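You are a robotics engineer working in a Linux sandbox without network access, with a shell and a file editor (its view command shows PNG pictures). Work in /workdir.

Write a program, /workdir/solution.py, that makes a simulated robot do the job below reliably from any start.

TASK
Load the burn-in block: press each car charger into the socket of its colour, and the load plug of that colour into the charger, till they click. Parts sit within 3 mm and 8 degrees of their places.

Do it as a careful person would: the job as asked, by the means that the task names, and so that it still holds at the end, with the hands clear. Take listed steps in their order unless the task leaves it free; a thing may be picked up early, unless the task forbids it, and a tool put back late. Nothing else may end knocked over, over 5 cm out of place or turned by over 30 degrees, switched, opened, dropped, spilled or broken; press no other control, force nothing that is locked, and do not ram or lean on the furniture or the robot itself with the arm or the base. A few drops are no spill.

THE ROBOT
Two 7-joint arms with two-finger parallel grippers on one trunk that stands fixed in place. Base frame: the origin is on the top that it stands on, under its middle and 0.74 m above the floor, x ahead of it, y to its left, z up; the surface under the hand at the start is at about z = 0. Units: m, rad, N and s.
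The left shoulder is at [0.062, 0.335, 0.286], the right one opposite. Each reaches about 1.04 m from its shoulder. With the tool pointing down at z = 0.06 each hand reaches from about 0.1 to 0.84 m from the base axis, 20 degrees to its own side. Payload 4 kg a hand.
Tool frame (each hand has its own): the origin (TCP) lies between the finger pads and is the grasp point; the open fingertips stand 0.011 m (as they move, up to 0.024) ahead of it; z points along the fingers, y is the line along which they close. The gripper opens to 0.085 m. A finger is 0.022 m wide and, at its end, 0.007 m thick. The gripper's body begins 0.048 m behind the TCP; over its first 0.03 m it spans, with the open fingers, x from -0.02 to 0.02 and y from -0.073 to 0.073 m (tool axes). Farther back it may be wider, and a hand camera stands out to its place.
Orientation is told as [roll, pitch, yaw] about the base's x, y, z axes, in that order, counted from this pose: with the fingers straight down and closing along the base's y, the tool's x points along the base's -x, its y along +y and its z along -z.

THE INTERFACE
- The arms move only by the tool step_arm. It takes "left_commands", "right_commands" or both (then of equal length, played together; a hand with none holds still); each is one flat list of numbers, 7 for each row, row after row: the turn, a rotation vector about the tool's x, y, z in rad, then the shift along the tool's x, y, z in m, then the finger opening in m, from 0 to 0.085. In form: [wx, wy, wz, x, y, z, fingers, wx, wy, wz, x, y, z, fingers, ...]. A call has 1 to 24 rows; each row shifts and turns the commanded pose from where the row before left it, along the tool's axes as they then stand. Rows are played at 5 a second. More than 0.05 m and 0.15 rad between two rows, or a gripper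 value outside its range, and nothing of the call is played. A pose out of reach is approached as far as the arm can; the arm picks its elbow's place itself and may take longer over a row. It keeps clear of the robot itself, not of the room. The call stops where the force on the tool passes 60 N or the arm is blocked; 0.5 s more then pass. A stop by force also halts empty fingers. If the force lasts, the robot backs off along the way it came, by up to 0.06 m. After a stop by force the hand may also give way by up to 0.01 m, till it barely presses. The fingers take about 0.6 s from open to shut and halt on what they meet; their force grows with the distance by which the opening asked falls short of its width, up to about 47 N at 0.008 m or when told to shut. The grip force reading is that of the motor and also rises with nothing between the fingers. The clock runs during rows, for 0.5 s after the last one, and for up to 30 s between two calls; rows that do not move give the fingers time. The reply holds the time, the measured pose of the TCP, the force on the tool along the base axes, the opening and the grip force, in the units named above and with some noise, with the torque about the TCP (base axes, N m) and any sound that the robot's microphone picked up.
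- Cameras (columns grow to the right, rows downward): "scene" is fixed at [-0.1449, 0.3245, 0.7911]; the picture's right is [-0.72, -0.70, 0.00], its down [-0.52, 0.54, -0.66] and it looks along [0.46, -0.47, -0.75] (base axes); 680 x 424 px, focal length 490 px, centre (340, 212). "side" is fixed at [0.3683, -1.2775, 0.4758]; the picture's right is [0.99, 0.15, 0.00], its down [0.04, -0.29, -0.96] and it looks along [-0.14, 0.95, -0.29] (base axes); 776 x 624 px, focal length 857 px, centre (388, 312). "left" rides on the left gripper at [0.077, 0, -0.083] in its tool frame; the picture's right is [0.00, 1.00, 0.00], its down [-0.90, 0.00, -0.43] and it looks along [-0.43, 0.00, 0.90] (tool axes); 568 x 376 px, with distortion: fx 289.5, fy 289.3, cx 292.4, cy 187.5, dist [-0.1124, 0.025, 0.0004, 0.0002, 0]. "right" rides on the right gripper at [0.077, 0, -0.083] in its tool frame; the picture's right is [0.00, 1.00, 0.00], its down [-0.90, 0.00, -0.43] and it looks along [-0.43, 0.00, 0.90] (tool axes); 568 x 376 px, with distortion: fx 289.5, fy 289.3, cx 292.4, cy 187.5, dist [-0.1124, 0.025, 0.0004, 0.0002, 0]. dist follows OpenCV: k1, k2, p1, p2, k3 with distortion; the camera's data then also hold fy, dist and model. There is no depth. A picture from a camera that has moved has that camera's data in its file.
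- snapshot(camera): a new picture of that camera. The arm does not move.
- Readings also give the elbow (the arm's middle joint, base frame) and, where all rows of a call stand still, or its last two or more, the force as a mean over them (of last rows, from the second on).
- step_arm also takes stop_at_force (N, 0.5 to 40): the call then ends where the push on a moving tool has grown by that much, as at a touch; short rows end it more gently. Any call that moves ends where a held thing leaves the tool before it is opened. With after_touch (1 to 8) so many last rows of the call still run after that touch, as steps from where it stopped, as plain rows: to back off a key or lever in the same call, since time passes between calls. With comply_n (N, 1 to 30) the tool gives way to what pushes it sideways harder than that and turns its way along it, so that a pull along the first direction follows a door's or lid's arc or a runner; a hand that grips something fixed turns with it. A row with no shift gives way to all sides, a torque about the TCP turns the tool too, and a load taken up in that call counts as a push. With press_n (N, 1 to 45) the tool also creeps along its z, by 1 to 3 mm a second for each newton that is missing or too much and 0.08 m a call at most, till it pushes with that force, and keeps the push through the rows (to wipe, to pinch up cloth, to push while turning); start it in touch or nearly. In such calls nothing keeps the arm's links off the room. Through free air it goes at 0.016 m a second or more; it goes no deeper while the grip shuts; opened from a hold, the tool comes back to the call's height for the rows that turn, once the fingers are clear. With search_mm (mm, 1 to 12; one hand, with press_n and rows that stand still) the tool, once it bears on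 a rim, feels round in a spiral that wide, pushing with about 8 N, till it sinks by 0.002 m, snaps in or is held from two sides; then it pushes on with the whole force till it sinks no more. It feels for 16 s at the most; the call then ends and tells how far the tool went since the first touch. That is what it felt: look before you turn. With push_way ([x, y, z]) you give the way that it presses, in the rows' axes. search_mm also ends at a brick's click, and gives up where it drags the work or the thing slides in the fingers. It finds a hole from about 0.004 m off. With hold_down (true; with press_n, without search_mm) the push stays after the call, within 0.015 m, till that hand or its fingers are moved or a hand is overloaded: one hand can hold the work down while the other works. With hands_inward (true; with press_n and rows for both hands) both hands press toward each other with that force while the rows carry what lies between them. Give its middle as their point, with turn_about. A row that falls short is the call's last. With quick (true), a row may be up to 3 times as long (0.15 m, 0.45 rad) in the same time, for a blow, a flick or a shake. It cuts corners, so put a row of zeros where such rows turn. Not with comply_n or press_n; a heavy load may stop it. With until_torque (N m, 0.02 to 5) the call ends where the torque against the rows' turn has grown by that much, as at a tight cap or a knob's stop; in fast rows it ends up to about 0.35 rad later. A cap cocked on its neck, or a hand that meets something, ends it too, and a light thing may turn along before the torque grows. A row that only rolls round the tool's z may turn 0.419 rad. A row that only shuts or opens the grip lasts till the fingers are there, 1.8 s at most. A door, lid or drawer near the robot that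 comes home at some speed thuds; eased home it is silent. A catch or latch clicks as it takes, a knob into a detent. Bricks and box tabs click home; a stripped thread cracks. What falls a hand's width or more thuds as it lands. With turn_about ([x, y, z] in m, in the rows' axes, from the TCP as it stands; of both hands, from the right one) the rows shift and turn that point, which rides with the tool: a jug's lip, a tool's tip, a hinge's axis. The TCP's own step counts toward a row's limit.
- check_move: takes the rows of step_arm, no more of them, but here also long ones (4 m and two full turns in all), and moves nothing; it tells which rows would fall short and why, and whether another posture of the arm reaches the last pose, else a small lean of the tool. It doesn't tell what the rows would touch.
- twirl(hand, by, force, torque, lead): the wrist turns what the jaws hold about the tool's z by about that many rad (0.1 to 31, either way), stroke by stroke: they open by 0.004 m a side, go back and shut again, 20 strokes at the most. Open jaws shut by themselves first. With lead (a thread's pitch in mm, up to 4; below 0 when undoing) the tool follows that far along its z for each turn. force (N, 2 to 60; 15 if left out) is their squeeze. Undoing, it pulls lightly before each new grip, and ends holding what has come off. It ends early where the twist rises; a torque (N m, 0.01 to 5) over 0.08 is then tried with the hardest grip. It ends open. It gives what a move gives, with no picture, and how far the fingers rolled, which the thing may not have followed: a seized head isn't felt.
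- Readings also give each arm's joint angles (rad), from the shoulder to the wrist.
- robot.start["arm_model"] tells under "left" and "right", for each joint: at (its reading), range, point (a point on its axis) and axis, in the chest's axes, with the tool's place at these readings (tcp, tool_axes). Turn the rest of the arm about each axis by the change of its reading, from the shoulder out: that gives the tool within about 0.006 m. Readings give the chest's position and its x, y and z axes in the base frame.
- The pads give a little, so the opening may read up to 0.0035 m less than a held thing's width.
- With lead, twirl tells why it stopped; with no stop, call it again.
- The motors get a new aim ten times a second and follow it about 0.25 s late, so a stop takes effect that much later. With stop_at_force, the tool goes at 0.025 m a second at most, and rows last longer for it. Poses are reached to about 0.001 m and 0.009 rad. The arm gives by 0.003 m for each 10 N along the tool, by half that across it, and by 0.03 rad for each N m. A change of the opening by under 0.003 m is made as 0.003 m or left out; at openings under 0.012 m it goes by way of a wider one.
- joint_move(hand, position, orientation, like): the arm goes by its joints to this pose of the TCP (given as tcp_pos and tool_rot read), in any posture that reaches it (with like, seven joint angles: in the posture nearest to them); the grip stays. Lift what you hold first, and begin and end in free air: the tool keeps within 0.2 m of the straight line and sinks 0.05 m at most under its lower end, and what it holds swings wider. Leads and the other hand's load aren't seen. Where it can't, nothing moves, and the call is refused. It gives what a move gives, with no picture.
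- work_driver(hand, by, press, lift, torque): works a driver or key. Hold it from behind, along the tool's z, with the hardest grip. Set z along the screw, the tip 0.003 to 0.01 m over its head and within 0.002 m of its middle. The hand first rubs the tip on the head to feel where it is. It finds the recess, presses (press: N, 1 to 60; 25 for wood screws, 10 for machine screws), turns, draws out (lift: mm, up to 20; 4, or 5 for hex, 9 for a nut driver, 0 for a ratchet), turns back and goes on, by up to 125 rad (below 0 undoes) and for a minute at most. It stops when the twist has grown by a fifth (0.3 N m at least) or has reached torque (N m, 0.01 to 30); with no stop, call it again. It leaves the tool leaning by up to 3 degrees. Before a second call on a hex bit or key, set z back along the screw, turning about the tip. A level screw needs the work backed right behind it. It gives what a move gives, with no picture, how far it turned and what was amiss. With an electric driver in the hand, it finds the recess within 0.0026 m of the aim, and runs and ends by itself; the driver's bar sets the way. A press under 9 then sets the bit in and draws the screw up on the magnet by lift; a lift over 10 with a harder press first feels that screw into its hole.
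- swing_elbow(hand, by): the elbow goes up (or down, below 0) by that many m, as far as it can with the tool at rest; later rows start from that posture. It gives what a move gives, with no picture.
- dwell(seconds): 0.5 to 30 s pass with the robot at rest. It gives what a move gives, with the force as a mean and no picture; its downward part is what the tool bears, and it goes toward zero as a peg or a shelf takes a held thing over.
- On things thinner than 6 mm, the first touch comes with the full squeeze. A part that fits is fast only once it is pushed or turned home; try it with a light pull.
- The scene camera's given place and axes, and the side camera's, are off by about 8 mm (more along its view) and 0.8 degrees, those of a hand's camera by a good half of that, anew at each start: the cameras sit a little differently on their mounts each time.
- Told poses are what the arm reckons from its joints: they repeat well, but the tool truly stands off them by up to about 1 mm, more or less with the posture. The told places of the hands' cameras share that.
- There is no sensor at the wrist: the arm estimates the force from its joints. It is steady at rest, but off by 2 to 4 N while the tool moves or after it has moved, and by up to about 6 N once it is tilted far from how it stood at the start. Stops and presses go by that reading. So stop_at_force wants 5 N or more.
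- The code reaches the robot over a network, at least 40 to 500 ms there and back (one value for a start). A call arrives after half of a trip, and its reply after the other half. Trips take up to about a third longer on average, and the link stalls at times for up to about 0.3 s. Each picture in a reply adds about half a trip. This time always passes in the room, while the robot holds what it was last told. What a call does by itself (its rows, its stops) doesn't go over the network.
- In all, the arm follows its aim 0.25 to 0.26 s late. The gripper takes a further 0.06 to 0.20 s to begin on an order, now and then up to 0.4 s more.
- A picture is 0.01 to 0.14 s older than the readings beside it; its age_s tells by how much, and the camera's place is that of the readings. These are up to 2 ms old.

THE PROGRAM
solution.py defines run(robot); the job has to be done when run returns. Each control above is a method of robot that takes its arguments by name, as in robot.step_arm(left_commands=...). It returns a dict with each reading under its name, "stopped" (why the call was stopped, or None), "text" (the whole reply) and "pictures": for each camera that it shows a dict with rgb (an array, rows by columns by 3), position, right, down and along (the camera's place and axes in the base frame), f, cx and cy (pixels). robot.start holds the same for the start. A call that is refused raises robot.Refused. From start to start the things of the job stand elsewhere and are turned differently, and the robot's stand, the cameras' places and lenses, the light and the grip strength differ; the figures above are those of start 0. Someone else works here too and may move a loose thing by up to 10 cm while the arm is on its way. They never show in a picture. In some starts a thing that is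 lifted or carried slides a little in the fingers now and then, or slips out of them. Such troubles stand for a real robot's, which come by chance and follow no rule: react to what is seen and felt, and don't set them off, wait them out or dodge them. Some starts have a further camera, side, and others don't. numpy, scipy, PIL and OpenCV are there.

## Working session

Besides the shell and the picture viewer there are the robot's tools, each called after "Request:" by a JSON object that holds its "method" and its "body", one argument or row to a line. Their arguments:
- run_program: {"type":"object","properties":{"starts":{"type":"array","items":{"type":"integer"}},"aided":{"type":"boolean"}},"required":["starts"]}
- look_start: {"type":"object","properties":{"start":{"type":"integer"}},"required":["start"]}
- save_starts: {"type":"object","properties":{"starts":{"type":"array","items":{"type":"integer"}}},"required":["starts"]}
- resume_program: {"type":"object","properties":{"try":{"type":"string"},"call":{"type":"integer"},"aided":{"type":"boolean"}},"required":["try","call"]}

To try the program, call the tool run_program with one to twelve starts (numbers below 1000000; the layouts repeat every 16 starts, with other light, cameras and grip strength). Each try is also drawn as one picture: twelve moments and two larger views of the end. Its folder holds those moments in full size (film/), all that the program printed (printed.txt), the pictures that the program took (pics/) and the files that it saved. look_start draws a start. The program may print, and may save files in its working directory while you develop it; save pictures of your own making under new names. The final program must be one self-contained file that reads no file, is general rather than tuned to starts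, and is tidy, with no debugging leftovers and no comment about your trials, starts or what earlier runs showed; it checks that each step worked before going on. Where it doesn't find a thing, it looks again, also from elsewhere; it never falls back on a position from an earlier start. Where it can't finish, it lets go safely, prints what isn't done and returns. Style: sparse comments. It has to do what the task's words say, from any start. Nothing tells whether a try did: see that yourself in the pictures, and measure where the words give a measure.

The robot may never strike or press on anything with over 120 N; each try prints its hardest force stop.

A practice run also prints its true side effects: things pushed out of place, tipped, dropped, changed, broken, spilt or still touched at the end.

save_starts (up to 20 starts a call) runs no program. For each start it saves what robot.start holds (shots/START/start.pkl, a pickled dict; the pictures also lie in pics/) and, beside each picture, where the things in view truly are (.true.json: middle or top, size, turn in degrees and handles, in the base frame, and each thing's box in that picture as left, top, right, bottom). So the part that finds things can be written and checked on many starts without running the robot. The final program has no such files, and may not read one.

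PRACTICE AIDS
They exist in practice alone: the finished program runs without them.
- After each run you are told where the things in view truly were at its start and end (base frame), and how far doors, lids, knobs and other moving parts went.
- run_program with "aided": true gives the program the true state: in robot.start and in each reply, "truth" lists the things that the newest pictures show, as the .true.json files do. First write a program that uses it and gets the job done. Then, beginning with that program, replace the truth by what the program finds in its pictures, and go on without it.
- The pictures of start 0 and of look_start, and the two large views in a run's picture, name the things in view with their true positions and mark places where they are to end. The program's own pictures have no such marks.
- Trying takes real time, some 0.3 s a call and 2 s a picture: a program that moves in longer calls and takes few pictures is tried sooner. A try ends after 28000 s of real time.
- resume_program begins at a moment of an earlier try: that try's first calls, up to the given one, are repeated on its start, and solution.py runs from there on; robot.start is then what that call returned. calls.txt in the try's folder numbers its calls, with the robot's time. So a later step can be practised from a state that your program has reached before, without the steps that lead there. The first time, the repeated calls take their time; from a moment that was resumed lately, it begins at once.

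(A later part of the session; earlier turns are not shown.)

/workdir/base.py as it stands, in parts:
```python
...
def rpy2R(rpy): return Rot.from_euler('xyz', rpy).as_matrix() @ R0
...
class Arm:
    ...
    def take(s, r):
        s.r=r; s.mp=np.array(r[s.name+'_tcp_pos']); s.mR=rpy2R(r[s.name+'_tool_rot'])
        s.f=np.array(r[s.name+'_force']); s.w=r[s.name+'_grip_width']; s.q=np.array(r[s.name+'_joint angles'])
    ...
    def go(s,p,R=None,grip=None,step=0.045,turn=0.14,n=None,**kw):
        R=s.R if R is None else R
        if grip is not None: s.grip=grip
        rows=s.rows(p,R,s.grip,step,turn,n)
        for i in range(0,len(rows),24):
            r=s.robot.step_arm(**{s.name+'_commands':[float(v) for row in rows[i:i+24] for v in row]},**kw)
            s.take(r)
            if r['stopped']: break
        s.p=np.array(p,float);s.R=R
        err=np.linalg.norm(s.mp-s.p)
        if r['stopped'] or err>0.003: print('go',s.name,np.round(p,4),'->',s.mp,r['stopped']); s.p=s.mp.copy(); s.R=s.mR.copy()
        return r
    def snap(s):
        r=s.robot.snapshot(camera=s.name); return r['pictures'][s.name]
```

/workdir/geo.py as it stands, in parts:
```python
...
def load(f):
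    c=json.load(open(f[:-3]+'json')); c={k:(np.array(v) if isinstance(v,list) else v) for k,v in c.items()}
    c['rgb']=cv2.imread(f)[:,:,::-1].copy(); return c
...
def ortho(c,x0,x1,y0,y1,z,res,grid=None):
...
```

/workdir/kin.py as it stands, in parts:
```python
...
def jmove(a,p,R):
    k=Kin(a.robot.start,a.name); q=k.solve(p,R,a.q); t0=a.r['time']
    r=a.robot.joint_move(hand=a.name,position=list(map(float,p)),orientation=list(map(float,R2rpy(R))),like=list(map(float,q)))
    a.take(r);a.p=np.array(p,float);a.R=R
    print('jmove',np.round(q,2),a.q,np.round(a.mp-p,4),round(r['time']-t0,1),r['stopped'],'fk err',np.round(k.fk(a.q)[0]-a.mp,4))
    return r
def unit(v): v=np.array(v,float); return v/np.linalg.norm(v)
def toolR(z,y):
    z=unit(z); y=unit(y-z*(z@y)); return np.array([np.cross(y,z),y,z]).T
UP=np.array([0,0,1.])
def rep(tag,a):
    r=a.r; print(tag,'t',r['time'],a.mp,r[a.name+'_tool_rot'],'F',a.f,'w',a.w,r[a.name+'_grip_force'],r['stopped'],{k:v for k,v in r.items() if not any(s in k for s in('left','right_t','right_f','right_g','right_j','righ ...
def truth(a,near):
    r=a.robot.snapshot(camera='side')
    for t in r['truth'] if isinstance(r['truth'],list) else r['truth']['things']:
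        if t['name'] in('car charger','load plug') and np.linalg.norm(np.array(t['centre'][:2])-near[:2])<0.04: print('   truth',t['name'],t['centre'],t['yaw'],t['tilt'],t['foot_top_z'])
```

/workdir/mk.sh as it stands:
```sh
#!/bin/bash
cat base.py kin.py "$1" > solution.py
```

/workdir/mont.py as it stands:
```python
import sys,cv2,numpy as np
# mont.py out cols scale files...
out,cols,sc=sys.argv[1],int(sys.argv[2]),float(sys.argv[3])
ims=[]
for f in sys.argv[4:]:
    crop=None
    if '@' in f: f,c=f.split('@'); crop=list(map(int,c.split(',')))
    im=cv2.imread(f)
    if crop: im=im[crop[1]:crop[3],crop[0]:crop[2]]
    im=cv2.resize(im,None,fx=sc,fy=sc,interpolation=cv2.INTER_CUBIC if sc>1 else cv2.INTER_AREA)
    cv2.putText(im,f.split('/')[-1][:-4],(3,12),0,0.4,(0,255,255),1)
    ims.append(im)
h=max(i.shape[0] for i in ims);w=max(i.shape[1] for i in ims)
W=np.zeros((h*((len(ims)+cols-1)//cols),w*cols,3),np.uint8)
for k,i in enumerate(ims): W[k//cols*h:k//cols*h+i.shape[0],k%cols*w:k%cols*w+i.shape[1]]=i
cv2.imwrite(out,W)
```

Request:
{"method": "resume_program", "body": {
  "try": "runs/005_start0",
  "call": 31,
  "aided": true
}}

```text
start 0: the program ran to its end; ended at 90 s after 33 calls; force stops 0; side effects: none; picture: runs/006_start0/film.png
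truly, at the start (base frame, m): car charger middle [0.38, -0.156, 0.024], turned 23.0 degrees; load plug middle [0.166, -0.316, 0.018], turned -118.0 degrees; car charger middle [0.088, 0.065, 0.012], turned -26.0 degrees; load plug middle [0.36, -0.262, 0.018], turned 161.0 degrees; car charger middle [0.161, -0.238, 0.024], turned -142.0 degrees; load plug middle [0.27, -0.456, 0.013], turned -26.0 degrees; car charger middle [0.316, 0.16, 0.024], turned -170.0 degrees; load plug middle [0.18, -0.426, 0.018], turned 106.0 degrees; burn-in leaflet middle [0.591, -0.123, 0.133], turned -91.0 degrees; orange-sealed box middle [0.372, 0.333, 0.067], turned -90.0 degrees; burn-in block middle [0.235, -0.13, 0.038], turned -90.0 degrees; blue-sealed box middle [0.314, 0.335, 0.067], turned -90.0 degrees; burn-in pallet middle [0.31, -0.13, 0.019], turned -90.0 degrees; red-sealed box middle [0.256, 0.333, 0.067], turned -90.0 degrees; ribbed foam stand middle [0.285, 0.335, 0.017], turned -90.0 degrees; green-sealed box middle [0.198, 0.335, 0.067], turned -90.0 degrees
truly, at the end (base frame, m): car charger middle [0.235, -0.04, 0.055], turned 90.0 degrees; load plug middle [0.166, -0.316, 0.018], turned -118.0 degrees; car charger middle [0.088, 0.065, 0.012], turned -26.0 degrees; load plug middle [0.36, -0.262, 0.018], turned 161.0 degrees; car charger middle [0.161, -0.238, 0.024], turned -142.0 degrees; load plug middle [0.27, -0.456, 0.013], turned -24.0 degrees; car charger middle [0.316, 0.16, 0.024], turned -164.0 degrees; load plug middle [0.18, -0.426, 0.018], turned 106.0 degrees; burn-in block middle [0.235, -0.13, 0.038], turned -90.0 degrees; burn-in pallet middle [0.31, -0.13, 0.019], turned -90.0 degrees; orange-sealed box middle [0.372, 0.333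, 0.067], turned -90.0 degrees; blue-sealed box middle [0.314, 0.335, 0.067], turned -90.0 degrees; red-sealed box middle [0.256, 0.333, 0.067], turned -90.0 degrees; green-sealed box middle [0.198, 0.335, 0.067], turned -90.0 degrees; ribbed foam stand middle [0.285, 0.335, 0.017], turned -90.0 degrees; burn-in leaflet middle [0.591, -0.123, 0.133], turned -91.0 degrees
 [-0.008, 0.002, -1.356] F [ 0.4 -0.9  1.1] w 0.0405 0.2 None {}
grip t 60.3 [ 0.2348 -0.0401  0.1094] [-0.008, 0.002, -1.356] F [ 0.8 -1.   1.8] w 0.026 46.4 None {'right_mean force': [0.69, -1.05, 1.55]}
   truth car charger [0.235, -0.04, 0.07] 12.0 1 [0.039, 0.1]
   truth car charger [0.235, -0.04, 0.07] 12.0 1 [0.039, 0.1]
turn t 64.2 [ 0.2349 -0.0409  0.1123] [-0.004, 0.004, 0.003] F [ 3.1 -3.7  0.5] w 0.026 46.6 None {}
   truth car charger [0.235, -0.04, 0.072] 90.0 1 [0.042, 0.103]
press t 65.6 [ 0.2348 -0.0408  0.1121] [-0.005, 0.002, 0.003] F [ 2.7 -4.8  5.1] w 0.026 47.0 None {}
go right [ 0.235 -0.04   0.108] -> [ 0.2349 -0.0408  0.1111] None
press t 66.8 [ 0.2349 -0.0408  0.1111] [-0.007, 0.002, 0.003] F [ 2.2 -5.8  9.1] w 0.026 46.8 None {}
press t 68.0 [ 0.2348 -0.0406  0.1104] [-0.007, 0.002, 0.003] F [ 2.2 -6.2 11.7] w 0.026 47.0 None {}
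press t 69.2 [ 0.2347 -0.0403  0.1094] [-0.005, 0.003, 0.004] F [ 0.7 -6.4 15.4] w 0.026 46.3 None {}
go right [ 0.2349 -0.0408  0.1051] -> [ 0.2349 -0.0398  0.109 ] None
press t 70.4 [ 0.2349 -0.0398  0.109 ] [-0.005, 0.003, 0.004] F [ 0.  -6.4 17.9] w 0.026 46.9 None {}
press t 71.6 [ 0.2349 -0.0398  0.1056] [-0.005, 0.003, 0.004] F [ 0.  -6.1 14.9] w 0.026 46.8 None {}
press t 72.8 [ 0.2348 -0.0399  0.1035] [-0.005, 0.003, 0.004] F [-0.4 -5.6 15.1] w 0.026 46.6 None {}
press t 74.0 [ 0.2349 -0.0398  0.101 ] [-0.005, 0.003, 0.004] F [ 0.  -5.2 15.7] w 0.026 46.4 None {}
press t 75.2 [ 0.2347 -0.0397  0.0995] [-0.005, 0.003, 0.004] F [-0.7 -5.7 15.6] w 0.026 46.9 None {}
press t 76.4 [ 0.2348 -0.0397  0.097 ] [-0.005, 0.003, 0.004] F [-0.1 -5.9 15.3] w 0.026 46.4 None {}
press t 77.6 [ 0.2347 -0.0398  0.0947] [-0.002, 0.002, 0.004] F [ 0.2 -5.3 16.4] w 0.026 46.6 None {'heard': 'snap'}
press t 78.8 [ 0.2347 -0.0397  0.0947] [-0.003, 0.002, 0.004] F [-1.6 -7.  21.5] w 0.026 46.4 None {}
press t 80.0 [ 0.2347 -0.0397  0.0946] [-0.003, 0.0, 0.004] F [-2.1 -8.  26.6] w 0.026 46.6 None {}
go right [ 0.2349 -0.0398  0.091 ] -> [ 0.2346 -0.0397  0.0946] None
press t 81.2 [ 0.2346 -0.0397  0.0946] [-0.002, 0.0, 0.004] F [-2.5 -9.1 32.1] w 0.026 46.8 None {}
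   truth car charger [0.235, -0.04, 0.055] 90.0 0 [0.025, 0.085]
relax t 82.2 [ 0.2346 -0.0397  0.0946] [-0.002, 0.0, 0.004] F [-2.3 -8.7 29.4] w 0.026 46.5 None {}
   truth car charger [0.235, -0.04, 0.055] 90.0 0 [0.025, 0.085]
go right [ 0.235 -0.04   0.163] -> [ 0.2349 -0.041   0.1519] None
   truth car charger [0.235, -0.04, 0.055] 90.0 0 [0.025, 0.085]
```

```bash
cd /workdir
sed -i "s/if r\['stopped'\] or err>0.003: print('go',s.name,np.round(p,4),'->',s.mp,r\['stopped'\]); s.p/if r['stopped']: print('go',s.name,np.round(p,4),'->',s.mp,r['stopped'][:60]); s.p/" base.py
cat > e5.py <<'E'
def run(robot):
    a=Arm(robot,'right'); a.grip=0.04
    n=unit([-0.326,-0.946,0]); c=np.array([0.36,-0.262,0.018])
    g=c-n*0.006
    R=toolR(n-UP,np.cross(n,UP))
    if R[2,0]<0: R=toolR(n-UP,-np.cross(n,UP))
    G=np.array([-0.0078,0,0.0208]); tcp=g-R@G
    jmove(a,tcp+UP*0.15,R); a.go(tcp+UP*0.03,grip=0.04); a.snap()
    a.go(tcp,step=0.01,stop_at_force=10); rep('down',a); a.snap()
    a.go(tcp,grip=0.0,n=4); rep('grip',a); a.snap()
    a.go(tcp+UP*0.2); a.snap()
    beta=np.pi/4
    Ri=toolR([-np.sin(beta),0,-np.cos(beta)],np.array([0,1,0.]))
    if Ri[2,0]>0: Ri=toolR(Ri[:,2],-Ri[:,1])
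    s=np.array([0.235,-0.04,0.085]); tip=R.T@(c+n*0.0215-tcp)
    p=s-Ri@tip
    jmove(a,p+UP*0.12,Ri); a.go(p+UP*0.02); a.snap(); a.go(p+UP*0.003); rep('hover',a); a.snap(); truth(a,s)
    for k in range(20):
        r=a.go(a.p-UP*0.001,n=2); rep('press',a)
        if a.f[2]>30: break
    truth(a,s); a.snap()
E
./mk.sh e5.py; tail -3 runs/006_start0/calls.txt
```

```text
62 88.3 s step_arm
63 88.4 s snapshot
64 90.1 s step_arm
```

Request:
{"method": "resume_program", "body": {
  "try": "runs/006_start0",
  "call": 64,
  "aided": true
}}

```text
start 0: the program ran to its end; ended at 141 s after 37 calls; force stops 0; side effects: burn white load is still touched; picture: runs/007_start0/film.png
truly, at the start (base frame, m): car charger middle [0.38, -0.156, 0.024], turned 23.0 degrees; load plug middle [0.166, -0.316, 0.018], turned -118.0 degrees; car charger middle [0.088, 0.065, 0.012], turned -26.0 degrees; load plug middle [0.36, -0.262, 0.018], turned 161.0 degrees; car charger middle [0.161, -0.238, 0.024], turned -142.0 degrees; load plug middle [0.27, -0.456, 0.013], turned -26.0 degrees; car charger middle [0.316, 0.16, 0.024], turned -170.0 degrees; load plug middle [0.18, -0.426, 0.018], turned 106.0 degrees; burn-in leaflet middle [0.591, -0.123, 0.133], turned -91.0 degrees; orange-sealed box middle [0.372, 0.333, 0.067], turned -90.0 degrees; burn-in block middle [0.235, -0.13, 0.038], turned -90.0 degrees; blue-sealed box middle [0.314, 0.335, 0.067], turned -90.0 degrees; burn-in pallet middle [0.31, -0.13, 0.019], turned -90.0 degrees; red-sealed box middle [0.256, 0.333, 0.067], turned -90.0 degrees; ribbed foam stand middle [0.285, 0.335, 0.017], turned -90.0 degrees; green-sealed box middle [0.198, 0.335, 0.067], turned -90.0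 degrees
truly, at the end (base frame, m): car charger middle [0.235, -0.04, 0.055], turned 90.0 degrees; load plug middle [0.166, -0.316, 0.018], turned -118.0 degrees; car charger middle [0.088, 0.065, 0.012], turned -26.0 degrees; load plug middle [0.235, -0.04, 0.098], turned -90.0 degrees; car charger middle [0.161, -0.238, 0.024], turned -142.0 degrees; load plug middle [0.27, -0.456, 0.013], turned -24.0 degrees; car charger middle [0.316, 0.16, 0.024], turned -160.0 degrees; load plug middle [0.18, -0.426, 0.018], turned 106.0 degrees; burn-in block middle [0.235, -0.13, 0.038], turned -90.0 degrees; burn-in pallet middle [0.31, -0.13, 0.019], turned -90.0 degrees; orange-sealed box middle [0.372, 0.333, 0.067], turned -90.0 degrees; blue-sealed box middle [0.314, 0.335, 0.067], turned -90.0 degrees; red-sealed box middle [0.256, 0.333, 0.067], turned -90.0 degrees; rework pallet middle [0.3, -0.12, -0.185], turned -90.0 degrees; green-sealed box middle [0.198, 0.335, 0.067], turned -90.0 degrees; burn-in leaflet middle [0.591, -0.123, 0.133], turned -91.0 degrees
 -0.216  1.529 -0.344  1.634 -0.604] [ 0.0001 -0.0003 -0.0001] 8.0 None fk err [0.0002 0.0001 0.0006]
hover t 120.8 [ 0.2549 -0.04    0.1241] [0.003, -0.786, 3.14] F [ 0.  -1.4  1.3] w 0.02 46.8 None {}
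   truth car charger [0.235, -0.04, 0.055] 90.0 0 [0.025, 0.085]
   truth load plug [0.235, -0.04, 0.11] -90.0 0 [0.088, 0.131]
press t 122.1 [ 0.255  -0.04    0.1234] [0.003, -0.786, 3.138] F [ 0.4 -1.7  1. ] w 0.02 47.2 None {}
press t 123.1 [ 0.2551 -0.0401  0.1226] [0.004, -0.784, 3.138] F [ 0.3 -2.1  0.6] w 0.02 47.3 None {}
press t 124.1 [ 0.2551 -0.0399  0.1212] [0.004, -0.784, 3.138] F [-0.2 -2.7  1.8] w 0.02 46.6 None {}
press t 125.1 [ 0.2552 -0.0398  0.1206] [0.002, -0.784, 3.14] F [ 0.2 -2.6  2.5] w 0.02 47.1 None {}
press t 126.1 [ 0.2553 -0.0399  0.1197] [0.004, -0.785, 3.14] F [-0.7 -2.7  4.2] w 0.02 46.6 None {}
press t 127.1 [ 0.2555 -0.0398  0.1185] [0.003, -0.787, 3.14] F [-0.4 -3.   6. ] w 0.02 47.0 None {}
press t 128.1 [ 0.2556 -0.0398  0.1182] [0.002, -0.787, 3.14] F [-0.3 -3.2  7.3] w 0.02 46.8 None {}
press t 129.1 [ 0.2556 -0.0397  0.1177] [0.002, -0.789, 3.14] F [-0.1 -3.2  7.9] w 0.02 46.7 None {}
press t 130.1 [ 0.2556 -0.0397  0.1174] [0.002, -0.789, 3.14] F [-0.4 -3.1  8.9] w 0.02 47.2 None {}
press t 131.1 [ 0.2556 -0.0398  0.1167] [0.002, -0.791, 3.14] F [ 0.1 -2.7 10.3] w 0.02 47.4 None {}
press t 132.1 [ 0.2556 -0.0398  0.1165] [0.002, -0.791, 3.142] F [ 0.1 -2.9 11.2] w 0.02 46.4 None {}
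press t 133.1 [ 0.2556 -0.0396  0.116 ] [0.0, -0.79, -3.142] F [ 1.1 -2.3 12.8] w 0.02 46.5 None {}
press t 134.1 [ 0.2556 -0.0394  0.1127] [0.002, -0.791, 3.14] F [-0.2 -1.6  9.3] w 0.02 46.6 None {'heard': 'snap'}
press t 135.1 [ 0.2556 -0.0396  0.1124] [0.003, -0.791, 3.14] F [ 0.6 -1.8 10.3] w 0.02 46.8 None {}
press t 136.1 [ 0.2556 -0.0396  0.1123] [0.003, -0.791, 3.14] F [ 0.5 -2.1 12. ] w 0.02 46.7 None {}
press t 137.1 [ 0.2557 -0.0396  0.1123] [0.003, -0.792, 3.14] F [ 1.  -2.5 16.9] w 0.02 46.9 None {}
press t 138.1 [ 0.2557 -0.0396  0.1123] [0.003, -0.792, 3.14] F [ 1.8 -1.5 19.3] w 0.02 46.7 None {}
press t 139.1 [ 0.2557 -0.0397  0.1123] [0.002, -0.792, 3.14] F [ 1.9 -1.7 21.5] w 0.02 47.1 None {}
press t 140.1 [ 0.2557 -0.0397  0.1122] [0.002, -0.794, 3.142] F [ 1.8 -2.  23.8] w 0.02 47.0 None {}
press t 141.1 [ 0.2558 -0.0396  0.1122] [0.002, -0.796, 3.142] F [ 1.9 -2.3 26.3] w 0.02 46.7 None {}
   truth car charger [0.235, -0.04, 0.055] 90.0 0 [0.025, 0.085]
   truth load plug [0.235, -0.04, 0.098] -90.0 1 [0.076, 0.119]
```

```bash
cd /workdir; P=runs/007_start0/pics; ls $P/*right.png | tail -9; python3 mont.py pics/a.png 3 1.6 $(for f in $(ls $P/*right.png | tail -9); do echo $f@150,60,450,330; done)
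```

```text
runs/007_start0/pics/082_right.png
runs/007_start0/pics/084_right.png
runs/007_start0/pics/086_right.png
runs/007_start0/pics/089_right.png
runs/007_start0/pics/093_right.png
runs/007_start0/pics/095_right.png
runs/007_start0/pics/121_right.png
```

View /workdir/pics/a.png

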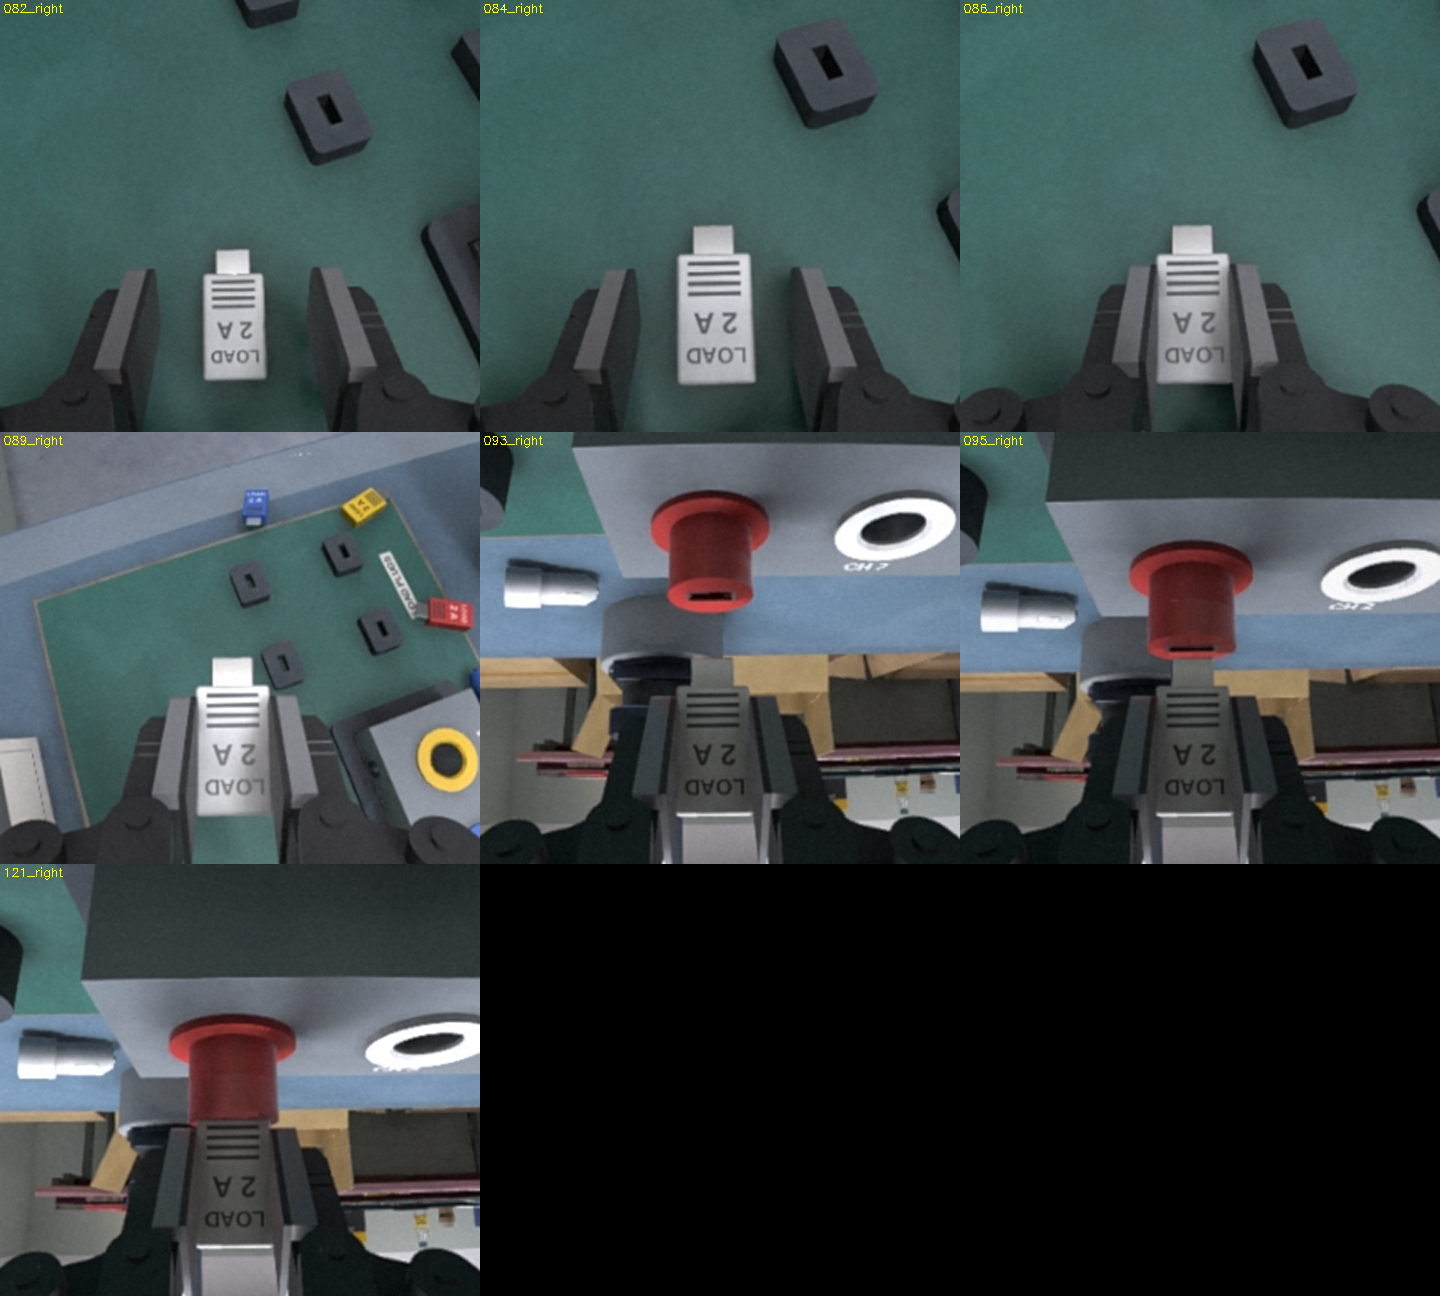

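```bash
cd /workdir
sed -n 74,82p runs/007_start0/calls.txt
cat > e6.py <<'E'
def run(robot):
    a=Arm(robot,'right'); a.grip=0.0
    p=a.p.copy()
    for d in ([0,0],[0.0005,0],[0.001,0],[0.0015,0],[0.002,0],[0.003,0],[-0.0005,0],[-0.001,0],[-0.0015,0],[-0.002,0],[-0.003,0],[0,0.001],[0,0.002],[0,0.003],[0,-0.001],[0,-0.002]):
        a.go(p+[*d,0]); h=a.mp.copy(); f=a.f.copy()
        a.go(p+[*d,-0.008],n=4); print(d,np.round((h-p)*1000,1),np.round((a.mp-p)*1000,1),a.f-f,a.r.get('heard'))
        a.go(p+[*d,0])
    a.go(p+[0.0025,0.002,-0.002])
    r=robot.step_arm(right_commands=[0,0,0,0,0,0,0.0]*3,press_n=20,search_mm=4,push_way=list(a.R.T@-UP)); a.take(r)
    rep('search',a); print(r['text'][-500:]); truth(a,p)
E
./mk.sh e6.py
```

```text
74 118.6 s joint_move
75 119.8 s step_arm
76 119.9 s snapshot
77 120.8 s step_arm
78 120.9 s snapshot
79 121.0 s snapshot
80 122.1 s step_arm
81 123.1 s step_arm
82 124.1 s step_arm
```

Request:
{"method": "resume_program", "body": {
  "try": "runs/007_start0",
  "call": 78,
  "aided": true
}}

```text
start 0: the program ran to its end; ended at 177 s after 51 calls; force stops 0; side effects: burn white load is still touched; picture: runs/008_start0/film.png
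truly, at the start (base frame, m): car charger middle [0.38, -0.156, 0.024], turned 23.0 degrees; load plug middle [0.166, -0.316, 0.018], turned -118.0 degrees; car charger middle [0.088, 0.065, 0.012], turned -26.0 degrees; load plug middle [0.36, -0.262, 0.018], turned 161.0 degrees; car charger middle [0.161, -0.238, 0.024], turned -142.0 degrees; load plug middle [0.27, -0.456, 0.013], turned -26.0 degrees; car charger middle [0.316, 0.16, 0.024], turned -170.0 degrees; load plug middle [0.18, -0.426, 0.018], turned 106.0 degrees; burn-in leaflet middle [0.591, -0.123, 0.133], turned -91.0 degrees; orange-sealed box middle [0.372, 0.333, 0.067], turned -90.0 degrees; burn-in block middle [0.235, -0.13, 0.038], turned -90.0 degrees; blue-sealed box middle [0.314, 0.335, 0.067], turned -90.0 degrees; burn-in pallet middle [0.31, -0.13, 0.019], turned -90.0 degrees; red-sealed box middle [0.256, 0.333, 0.067], turned -90.0 degrees; ribbed foam stand middle [0.285, 0.335, 0.017], turned -90.0 degrees; green-sealed box middle [0.198, 0.335, 0.067], turned -90.0 degrees
truly, at the end (base frame, m): car charger middle [0.235, -0.04, 0.055], turned 90.0 degrees; load plug middle [0.166, -0.316, 0.018], turned -118.0 degrees; car charger middle [0.088, 0.065, 0.012], turned -26.0 degrees; load plug middle [0.237, -0.039, 0.1], turned -90.0 degrees; car charger middle [0.161, -0.238, 0.024], turned -142.0 degrees; load plug middle [0.271, -0.456, 0.012], turned -22.0 degrees; car charger middle [0.316, 0.16, 0.024], turned -156.0 degrees; load plug middle [0.18, -0.426, 0.018], turned 106.0 degrees; burn-in block middle [0.235, -0.13, 0.038], turned -90.0 degrees; burn-in pallet middle [0.31, -0.13, 0.019], turned -90.0 degrees; orange-sealed box middle [0.372, 0.333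, 0.067], turned -90.0 degrees; blue-sealed box middle [0.314, 0.335, 0.067], turned -90.0 degrees; red-sealed box middle [0.256, 0.333, 0.067], turned -90.0 degrees; rework pallet middle [0.3, -0.12, -0.185], turned -90.0 degrees; green-sealed box middle [0.198, 0.335, 0.067], turned -90.0 degrees; burn-in leaflet middle [0.591, -0.123, 0.133], turned -91.0 degrees
[0, 0] [-0.1  0.   0.2] [ 0.2 -0.2 -5.9] [0.1 1.  5.4] None
[0.0005, 0] [ 0.4 -0.1  0.1] [ 0.5 -0.1 -5.9] [0.8 0.  5.3] None
[0.001, 0] [ 1.2 -0.7  0.1] [ 1.1 -0.2 -5.8] [0.2 0.8 6.1] None
[0.0015, 0] [1.5 0.  0.1] [ 1.5 -0.1 -5.5] [-2.5 -0.7  6.3] None
[0.002, 0] [ 2.8 -0.6  1. ] [ 2.1 -0.3 -5.6] [-1.4  0.   3.2] None
[0.003, 0] [3.9 0.3 0.7] [ 2.8  0.3 -5.2] [-2.2  0.1  6.7] None
[-0.0005, 0] [ 0.2 -0.3  0.4] [-0.1 -0.3 -3.6] [-1.  -1.8 11.1] None
[-0.001, 0] [-0.1 -0.1  0.5] [ 0.9 -0.1 -5.7] [1.7 0.5 5.3] None
[-0.0015, 0] [-0.6 -0.2  0.9] [ 0.1  0.  -5.4] [ 1.9 -0.1  4.7] None
[-0.002, 0] [-1.1  0.   0.8] [ 0.   0.2 -5.3] [ 2.6 -0.4  5.8] None
[-0.003, 0] [-2.1 -0.4  1. ] [-0.7  0.  -5.5] [1.9 0.2 6. ] None
[0, 0.001] [0.9 0.9 1.1] [ 0.3  0.8 -4.7] [ 1.6 -1.1  7.3] None
[0, 0.002] [1.4 1.4 0.5] [ 1.2  1.5 -4.3] [0.4 0.1 7.7] None
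[0, 0.003] [1.2 2.9 0.5] [ 1.2  3.2 -3.1] [ 0.7 -0.4  9.9] None
[0, -0.001] [ 1.  -0.7  0.7] [ 0.8 -1.  -4.2] [0.1 0.8 7.6] None
[0, -0.002] [ 1.9 -1.8  1. ] [ 1.2 -2.  -3.5] [-0.2 -0.9  9.5] None
search t 177.0 [ 0.258  -0.0394  0.1128] [0.007, -0.867, -3.142] F [-0.4 -1.6  2.3] w 0.02 47.0 stopped in row 3 (right hand): it sank and bears again, or is held from two sides; the commanded pose is now the measured one {'right_mean force': [0.83, -1.79, 10.6], 'the right tool went since the first touch': [-0.0008, -0.0013, -0.0084]}
.02
right_grip_force: 47.0
right_joint angles: [0.469, 0.894, -0.206, 1.567, -0.325, 1.431, -0.485]
right_elbow: [0.354, -0.187, 0.5513]
right joints allow a turn about the tool's z of: [3.316, -4.887]
the right tool went since the first touch: [-0.0008, -0.0013, -0.0084]
chest position: [0.0001, 0.0, 0.2859]
chest axes: [[1.0, 0.0, 0.0], [0.0, 1.0, 0.0], [0.0, 0.0, 1.0]]
stopped in row 3 (right hand): it sank and bears again, or is held from two sides; the commanded pose is now the measured one
   truth car charger [0.235, -0.04, 0.055] 90.0 0 [0.025, 0.085]
   truth load plug [0.237, -0.039, 0.1] -90.0 5 [0.078, 0.122]
```

```bash
cd /workdir
cat > e7.py <<'E'
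def run(robot):
    import time
    a=Arm(robot,'right'); b=Arm(robot,'left')
    jmove(b,np.array([0.30,0.55,0.35]),rpy2R([0,0,0.5]))
    for p,rpy in (([0.40,-0.13,0.35],[0,0.45,0]),([0.36,-0.36,0.18],[0,0.45,0]),([0.36,0.08,0.18],[0,0.45,0]),([0.3,-0.13,0.18],[0,0.45,0]),([0.22,0.0,0.2],[0,0.7,0]),
                  ([0.2,0.0,0.15],[0,-0.5,np.pi]),([0.33,0.2,0.25],[0,0.3,0]),([0.36,0.1,0.15],[0,-0.3,np.pi/2]),([0.45,0.2,0.25],[0,-0.6,-np.pi/2]),([0.45,0.1,0.6],[0,-1.0,-np.pi/2])):
        try: jmove(a,np.array(p),rpy2R(rpy)); a.snap()
        except Exception as e: print(p,e)
E
./mk.sh e7.py
```

```text
(no output)
```

Request:
{"method": "run_program", "body": {
  "starts": [0],
  "aided": true
}}

```text
start 0: the program ran to its end; ended at 85 s after 17 calls; force stops 0; side effects: none; picture: runs/009_start0/film.png
truly, at the start (base frame, m): car charger middle [0.38, -0.156, 0.024], turned 23.0 degrees; load plug middle [0.166, -0.316, 0.018], turned -118.0 degrees; car charger middle [0.088, 0.065, 0.012], turned -26.0 degrees; load plug middle [0.36, -0.262, 0.018], turned 161.0 degrees; car charger middle [0.161, -0.238, 0.024], turned -142.0 degrees; load plug middle [0.27, -0.456, 0.013], turned -26.0 degrees; car charger middle [0.316, 0.16, 0.024], turned -170.0 degrees; load plug middle [0.18, -0.426, 0.018], turned 106.0 degrees; burn-in leaflet middle [0.591, -0.123, 0.133], turned -91.0 degrees; orange-sealed box middle [0.372, 0.333, 0.067], turned -90.0 degrees; burn-in block middle [0.235, -0.13, 0.038], turned -90.0 degrees; blue-sealed box middle [0.314, 0.335, 0.067], turned -90.0 degrees; burn-in pallet middle [0.31, -0.13, 0.019], turned -90.0 degrees; red-sealed box middle [0.256, 0.333, 0.067], turned -90.0 degrees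; ribbed foam stand middle [0.285, 0.335, 0.017], turned -90.0 degrees; green-sealed box middle [0.198, 0.335, 0.067], turned -90.0 degrees
truly, at the end (base frame, m): car charger middle [0.38, -0.156, 0.024], turned 23.0 degrees; load plug middle [0.166, -0.316, 0.018], turned -118.0 degrees; car charger middle [0.088, 0.065, 0.012], turned -26.0 degrees; load plug middle [0.36, -0.262, 0.018], turned 161.0 degrees; car charger middle [0.161, -0.238, 0.024], turned -142.0 degrees; load plug middle [0.27, -0.456, 0.013], turned -26.0 degrees; car charger middle [0.316, 0.16, 0.024], turned -170.0 degrees; load plug middle [0.18, -0.426, 0.018], turned 106.0 degrees; orange-sealed box middle [0.372, 0.333, 0.067], turned -90.0 degrees; blue-sealed box middle [0.314, 0.335, 0.067], turned -90.0 degrees; red-sealed box middle [0.256, 0.333, 0.067], turned -90.0 degrees; burn-in pallet middle [0.31, -0.13, 0.019], turned -90.0 degrees; ribbed foam stand middle [0.285, 0.335, 0.017], turned -90.0 degrees; burn-in block middle [0.235, -0.13, 0.038], turned -90.0 degrees; green-sealed box middle [0.198, 0.335, 0.067], turned -90.0 degrees; burn-in leaflet middle [0.591, -0.123, 0.133], turned -91.0 degrees
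truly, parts that move: export carton back wall turns from 90 (shut) to 0 (open) degrees: 178 at the start, 178 to 178 on the way, 178 at the end; export carton right wall turns from 90 (shut) to 0 (open) degrees: 2 at the start, 2 to 2 on the way, 2 at the end; export carton back bottom flap turns from 90 (shut) to 0 (open) degrees: 0 at the start, 0 to 0 on the way, 0 at the end; export carton back top flap turns from 90 (shut) to 0 (open) degrees: 0 at the start, 0 to 0 on the way, 0 at the end; export carton right top flap turns from 90 (shut) to 0 (open) degrees: -0 at the start, -0 to -0 on the way, -0 at the end
jmove [ 0.66  0.24  1.73  1.71 -0.24  1.47 -2.54] [ 0.635  0.272  1.74   1.712 -0.267  1.484 -2.501] [-0.0002  0.0003 -0.0004] 15.2 None fk err [ 0.0001 -0.0003  0.0002]
jmove [ 0.11  0.56 -0.54  1.14  0.02  1.88  2.51] [ 1.756 -0.431  0.981  1.717  0.457  1.625  2.313] [-0.0524 -0.1537  0.0454] 17.3 stopped (right hand): the arm was blocked (forearm on something outside); the commanded pose is now the measured one fk err [ 0.0004 -0.0003  0.0002]
jmove [ 0.49  0.58  0.84  1.81 -0.28  1.38 -2.67] [ 0.496  0.585  0.853  1.806 -0.281  1.384 -2.658] [ 0.     -0.0001  0.0003] 15.4 None fk err [0.0001 0.0005 0.0002]
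jmove [ 0.65  0.83 -0.23  1.13 -0.16  1.51  2.35] [ 0.644  0.826 -0.236  1.138 -0.154  1.501  2.342] [-0.0006  0.      0.0001] 15.4 None fk err [-0.0003 -0.0002 -0.0002]
jmove [ 0.1   0.53 -0.56  1.81  0.01  1.24  2.49] [ 0.086  0.534 -0.581  1.806  0.016  1.244  2.478] [-0.0003 -0.0004  0.    ] 2.8 None fk err [ 0.0006  0.0003 -0.    ]
jmove [ 0.51  0.64 -0.36  1.62 -0.3   1.4   2.41] [ 0.51   0.646 -0.368  1.616 -0.295  1.403  2.403] [-0.0001  0.0002 -0.0006] 2.1 None fk err [0.0006 0.0001 0.0005]
jmove [ 0.87  0.54  0.03  1.82 -0.42  1.16 -0.6 ] [ 0.866  0.543  0.024  1.824 -0.417  1.155 -0.604] [ 0.0004  0.0001 -0.0002] 9.7 None fk err [-0.0001  0.0002 -0.0002]
jmove [ 0.93  0.9  -0.13  0.69 -0.16  1.71  2.11] [ 0.923  0.899 -0.154  0.689 -0.134  1.716  2.101] [ 0.     -0.0005 -0.0006] 8.9 None fk err [0.0007 0.     0.0006]
jmove [ 1.    0.53  0.23  1.75 -0.51  0.71 -2.02] [ 1.012  0.532  0.244  1.752 -0.51   0.709 -2.021] [ 0.0003 -0.0002 -0.0005] 12.9 None fk err [0.0002 0.0005 0.0008]
[0.45, 0.2, 0.25] 'NoneType' object is not iterable
[0.45, 0.1, 0.6] 'NoneType' object is not iterable
```

```bash
cd /workdir; P=$(ls -d runs/* | tail -1)/pics; python3 mont.py pics/a.png 3 0.9 $(ls $P/*right.png | tail -n +2)
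```

```text
(no output)
```

View /workdir/pics/a.png

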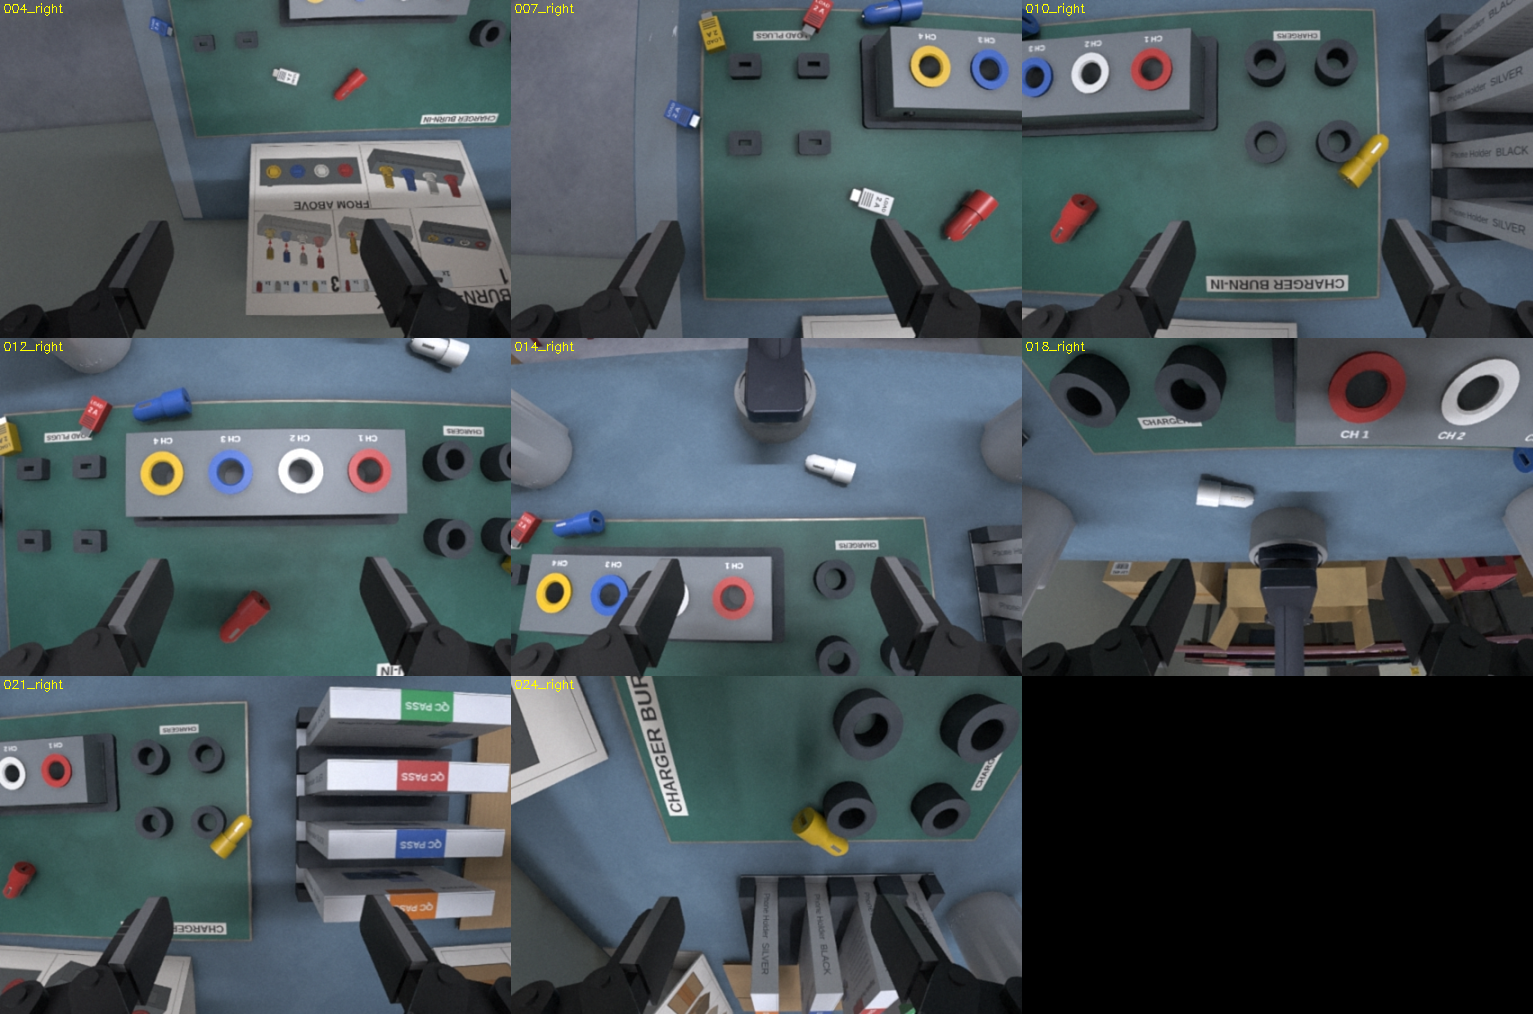

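```bash
cd /workdir; python3 mont.py pics/a.png 2 1.0 shots/14/pics/000_scene.png shots/11/pics/000_scene.png shots/9/pics/000_scene.png runs/009_start0/film/$(ls runs/009_start0/film | sed -n 4p); ls runs/009_start0/film; for s in $(seq 0 15); do python3 -c "
import json;c=json.load(open('shots/$s/pics/000_side.json'));print($s,c['position'],c['along'],c['f'])"; done; cat runs/009_start0/calls.txt | head -4
```

```text
00_0s.png
01_15s.png
02_15s.png
03_33s.png
04_48s.png
05_53s.png
06_53s.png
07_63s.png
08_72s.png
09_85s.png
10_85s.png
11_85s.png
0 [0.3683, -1.2775, 0.4758] [-0.1415, 0.9467, -0.2894] 857.2
1 [0.0858, -1.0646, 0.3231] [0.2117, 0.9548, -0.2087] 815.9
2 [-0.0774, -1.2606, 0.4495] [0.2691, 0.9281, -0.2574] 857.2
3 [0.4708, 0.5116, 0.4267] [-0.3137, -0.8857, -0.3421] 821.5
4 [0.3513, -0.9684, 0.3577] [-0.0307, 0.9644, -0.2625] 808.3
5 [0.1483, -1.0948, 0.4891] [0.1461, 0.8925, -0.4267] 760.7
6 [0.0047, 0.8299, 0.4857] [0.3633, -0.8571, -0.3651] 695.4
7 [0.1204, -0.8892, 0.4107] [0.138, 0.9292, -0.3429] 733.7
8 [0.0506, -0.0441, 0.999] [0.2665, 0.0155, -0.9637] 816.0
9 [-0.1618, -0.9069, 0.5059] [0.476, 0.7474, -0.4635] 736.2
10 [0.2539, 0.9795, 0.6793] [0.0877, -0.8874, -0.4526] 857.2
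11 [0.2786, -0.9478, 0.4493] [0.0311, 0.9201, -0.3905] 748.7
12 [-0.1259, -1.6943, 0.6124] [0.2362, 0.9288, -0.2855] 857.2
13 [0.4911, -0.9085, 0.3366] [-0.229, 0.9408, -0.2499] 774.1
14 [-0.3086, -1.279, 0.379] [0.4545, 0.8694, -0.1938] 857.2
15 [-0.0009, -1.2306, 0.4292] [0.2161, 0.9493, -0.2284] 857.2
1 15.2 s joint_move
2 17.3 s joint_move
3 17.4 s snapshot
4 32.7 s joint_move
```

View /workdir/pics/a.png

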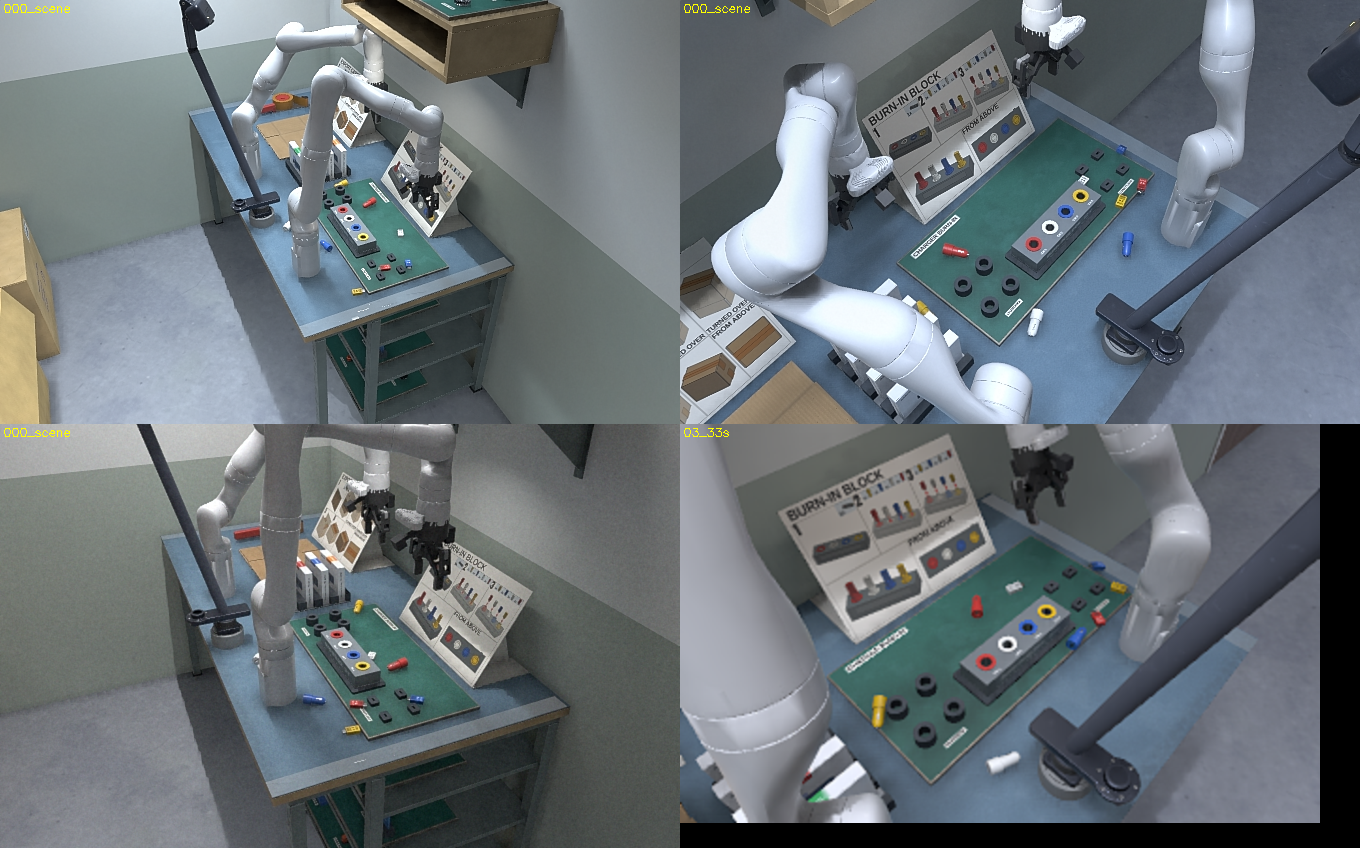

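```bash
cd /workdir; cat > meas.py <<'E'
from geo import *
def ray(c,uv):
    d=(uv[0]-c['cx'])/c['f']*c['right']+(uv[1]-c['cy'])/c['f']*c['down']+c['along']; return d
def hit(c,uv,ax,v):
    d=ray(c,uv); return np.round(c['position']+d*(v-c['position'][ax])/d[ax],3)
c=load('shots/14/pics/000_scene.png'); B=np.array([0.285,-0.23,0])
for uv in ((512,261),(302,338),(190,113)): print('table',hit(c,uv,2,0)-B)
w=hit(c,(512,261),2,0)[0]+0.02
s=hit(c,(548,63),0,w); print('shelf wall corner',s-B, 'front',hit(c,(445,83),2,s[2])-B,hit(c,(445,83),1,s[1])-B,'far',hit(c,(343,14),2,s[2])-B,'bracket',hit(c,(521,106),0,w)-B)
for uv in ((256,205),(192,50),(197,12),(235,207),(278,198)): print('mast',hit(c,uv,1,0))
c=load('shots/9/pics/000_scene.png'); B=np.array([0.285,-0.28,0])
for uv in ((568,284),(273,375)): print('table',hit(c,uv,2,0)-B)
print('bracket',hit(c,(580,52),0,w)-B)
for uv in ((222,187),(146,2),(188,195),(249,184),(249,191),(228,218)): print('mast',hit(c,uv,1,0))
P='runs/009_start0/pics/'
a=ortho(load(P+'007_right.png'),0.13,0.49,-0.47,-0.2,0.024,0.0005,0.02)
b=ortho(load(P+'010_right.png'),0.13,0.49,-0.06,0.26,0.038,0.0005,0.02)
c=ortho(load(P+'014_right.png'),-0.08,0.28,-0.1,0.1,0.10,0.0005,0.02)
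cv2.imwrite('pics/a.png',np.hstack([x[:720] for x in(a,b,c)]))
E
python3 meas.py
```

```text
table [ 0.487 -0.327  0.   ]
table [-0.351 -0.363  0.   ]
table [-0.352  1.323  0.   ]
shelf wall corner [ 0.507 -0.266  0.738] front [ 0.146 -0.264  0.738] [ 0.145 -0.266  0.739] far [0.123 0.394 0.738] bracket [ 0.507 -0.189  0.56 ]
mast [-0.026  0.     0.115]
mast [-0.175  0.     0.752]
mast [-0.143  0.     0.865]
mast [-0.107  0.     0.13 ]
mast [ 0.063 -0.     0.123]
table [ 0.469 -0.367  0.   ]
table [-0.343 -0.371 -0.   ]
bracket [ 0.507 -0.203  0.567]
mast [-0.006  0.     0.129]
mast [-0.137  0.     0.665]
mast [-0.107  0.     0.124]
mast [0.076 0.    0.122]
mast [0.074 0.    0.098]
mast [0.001 0.    0.02 ]
```

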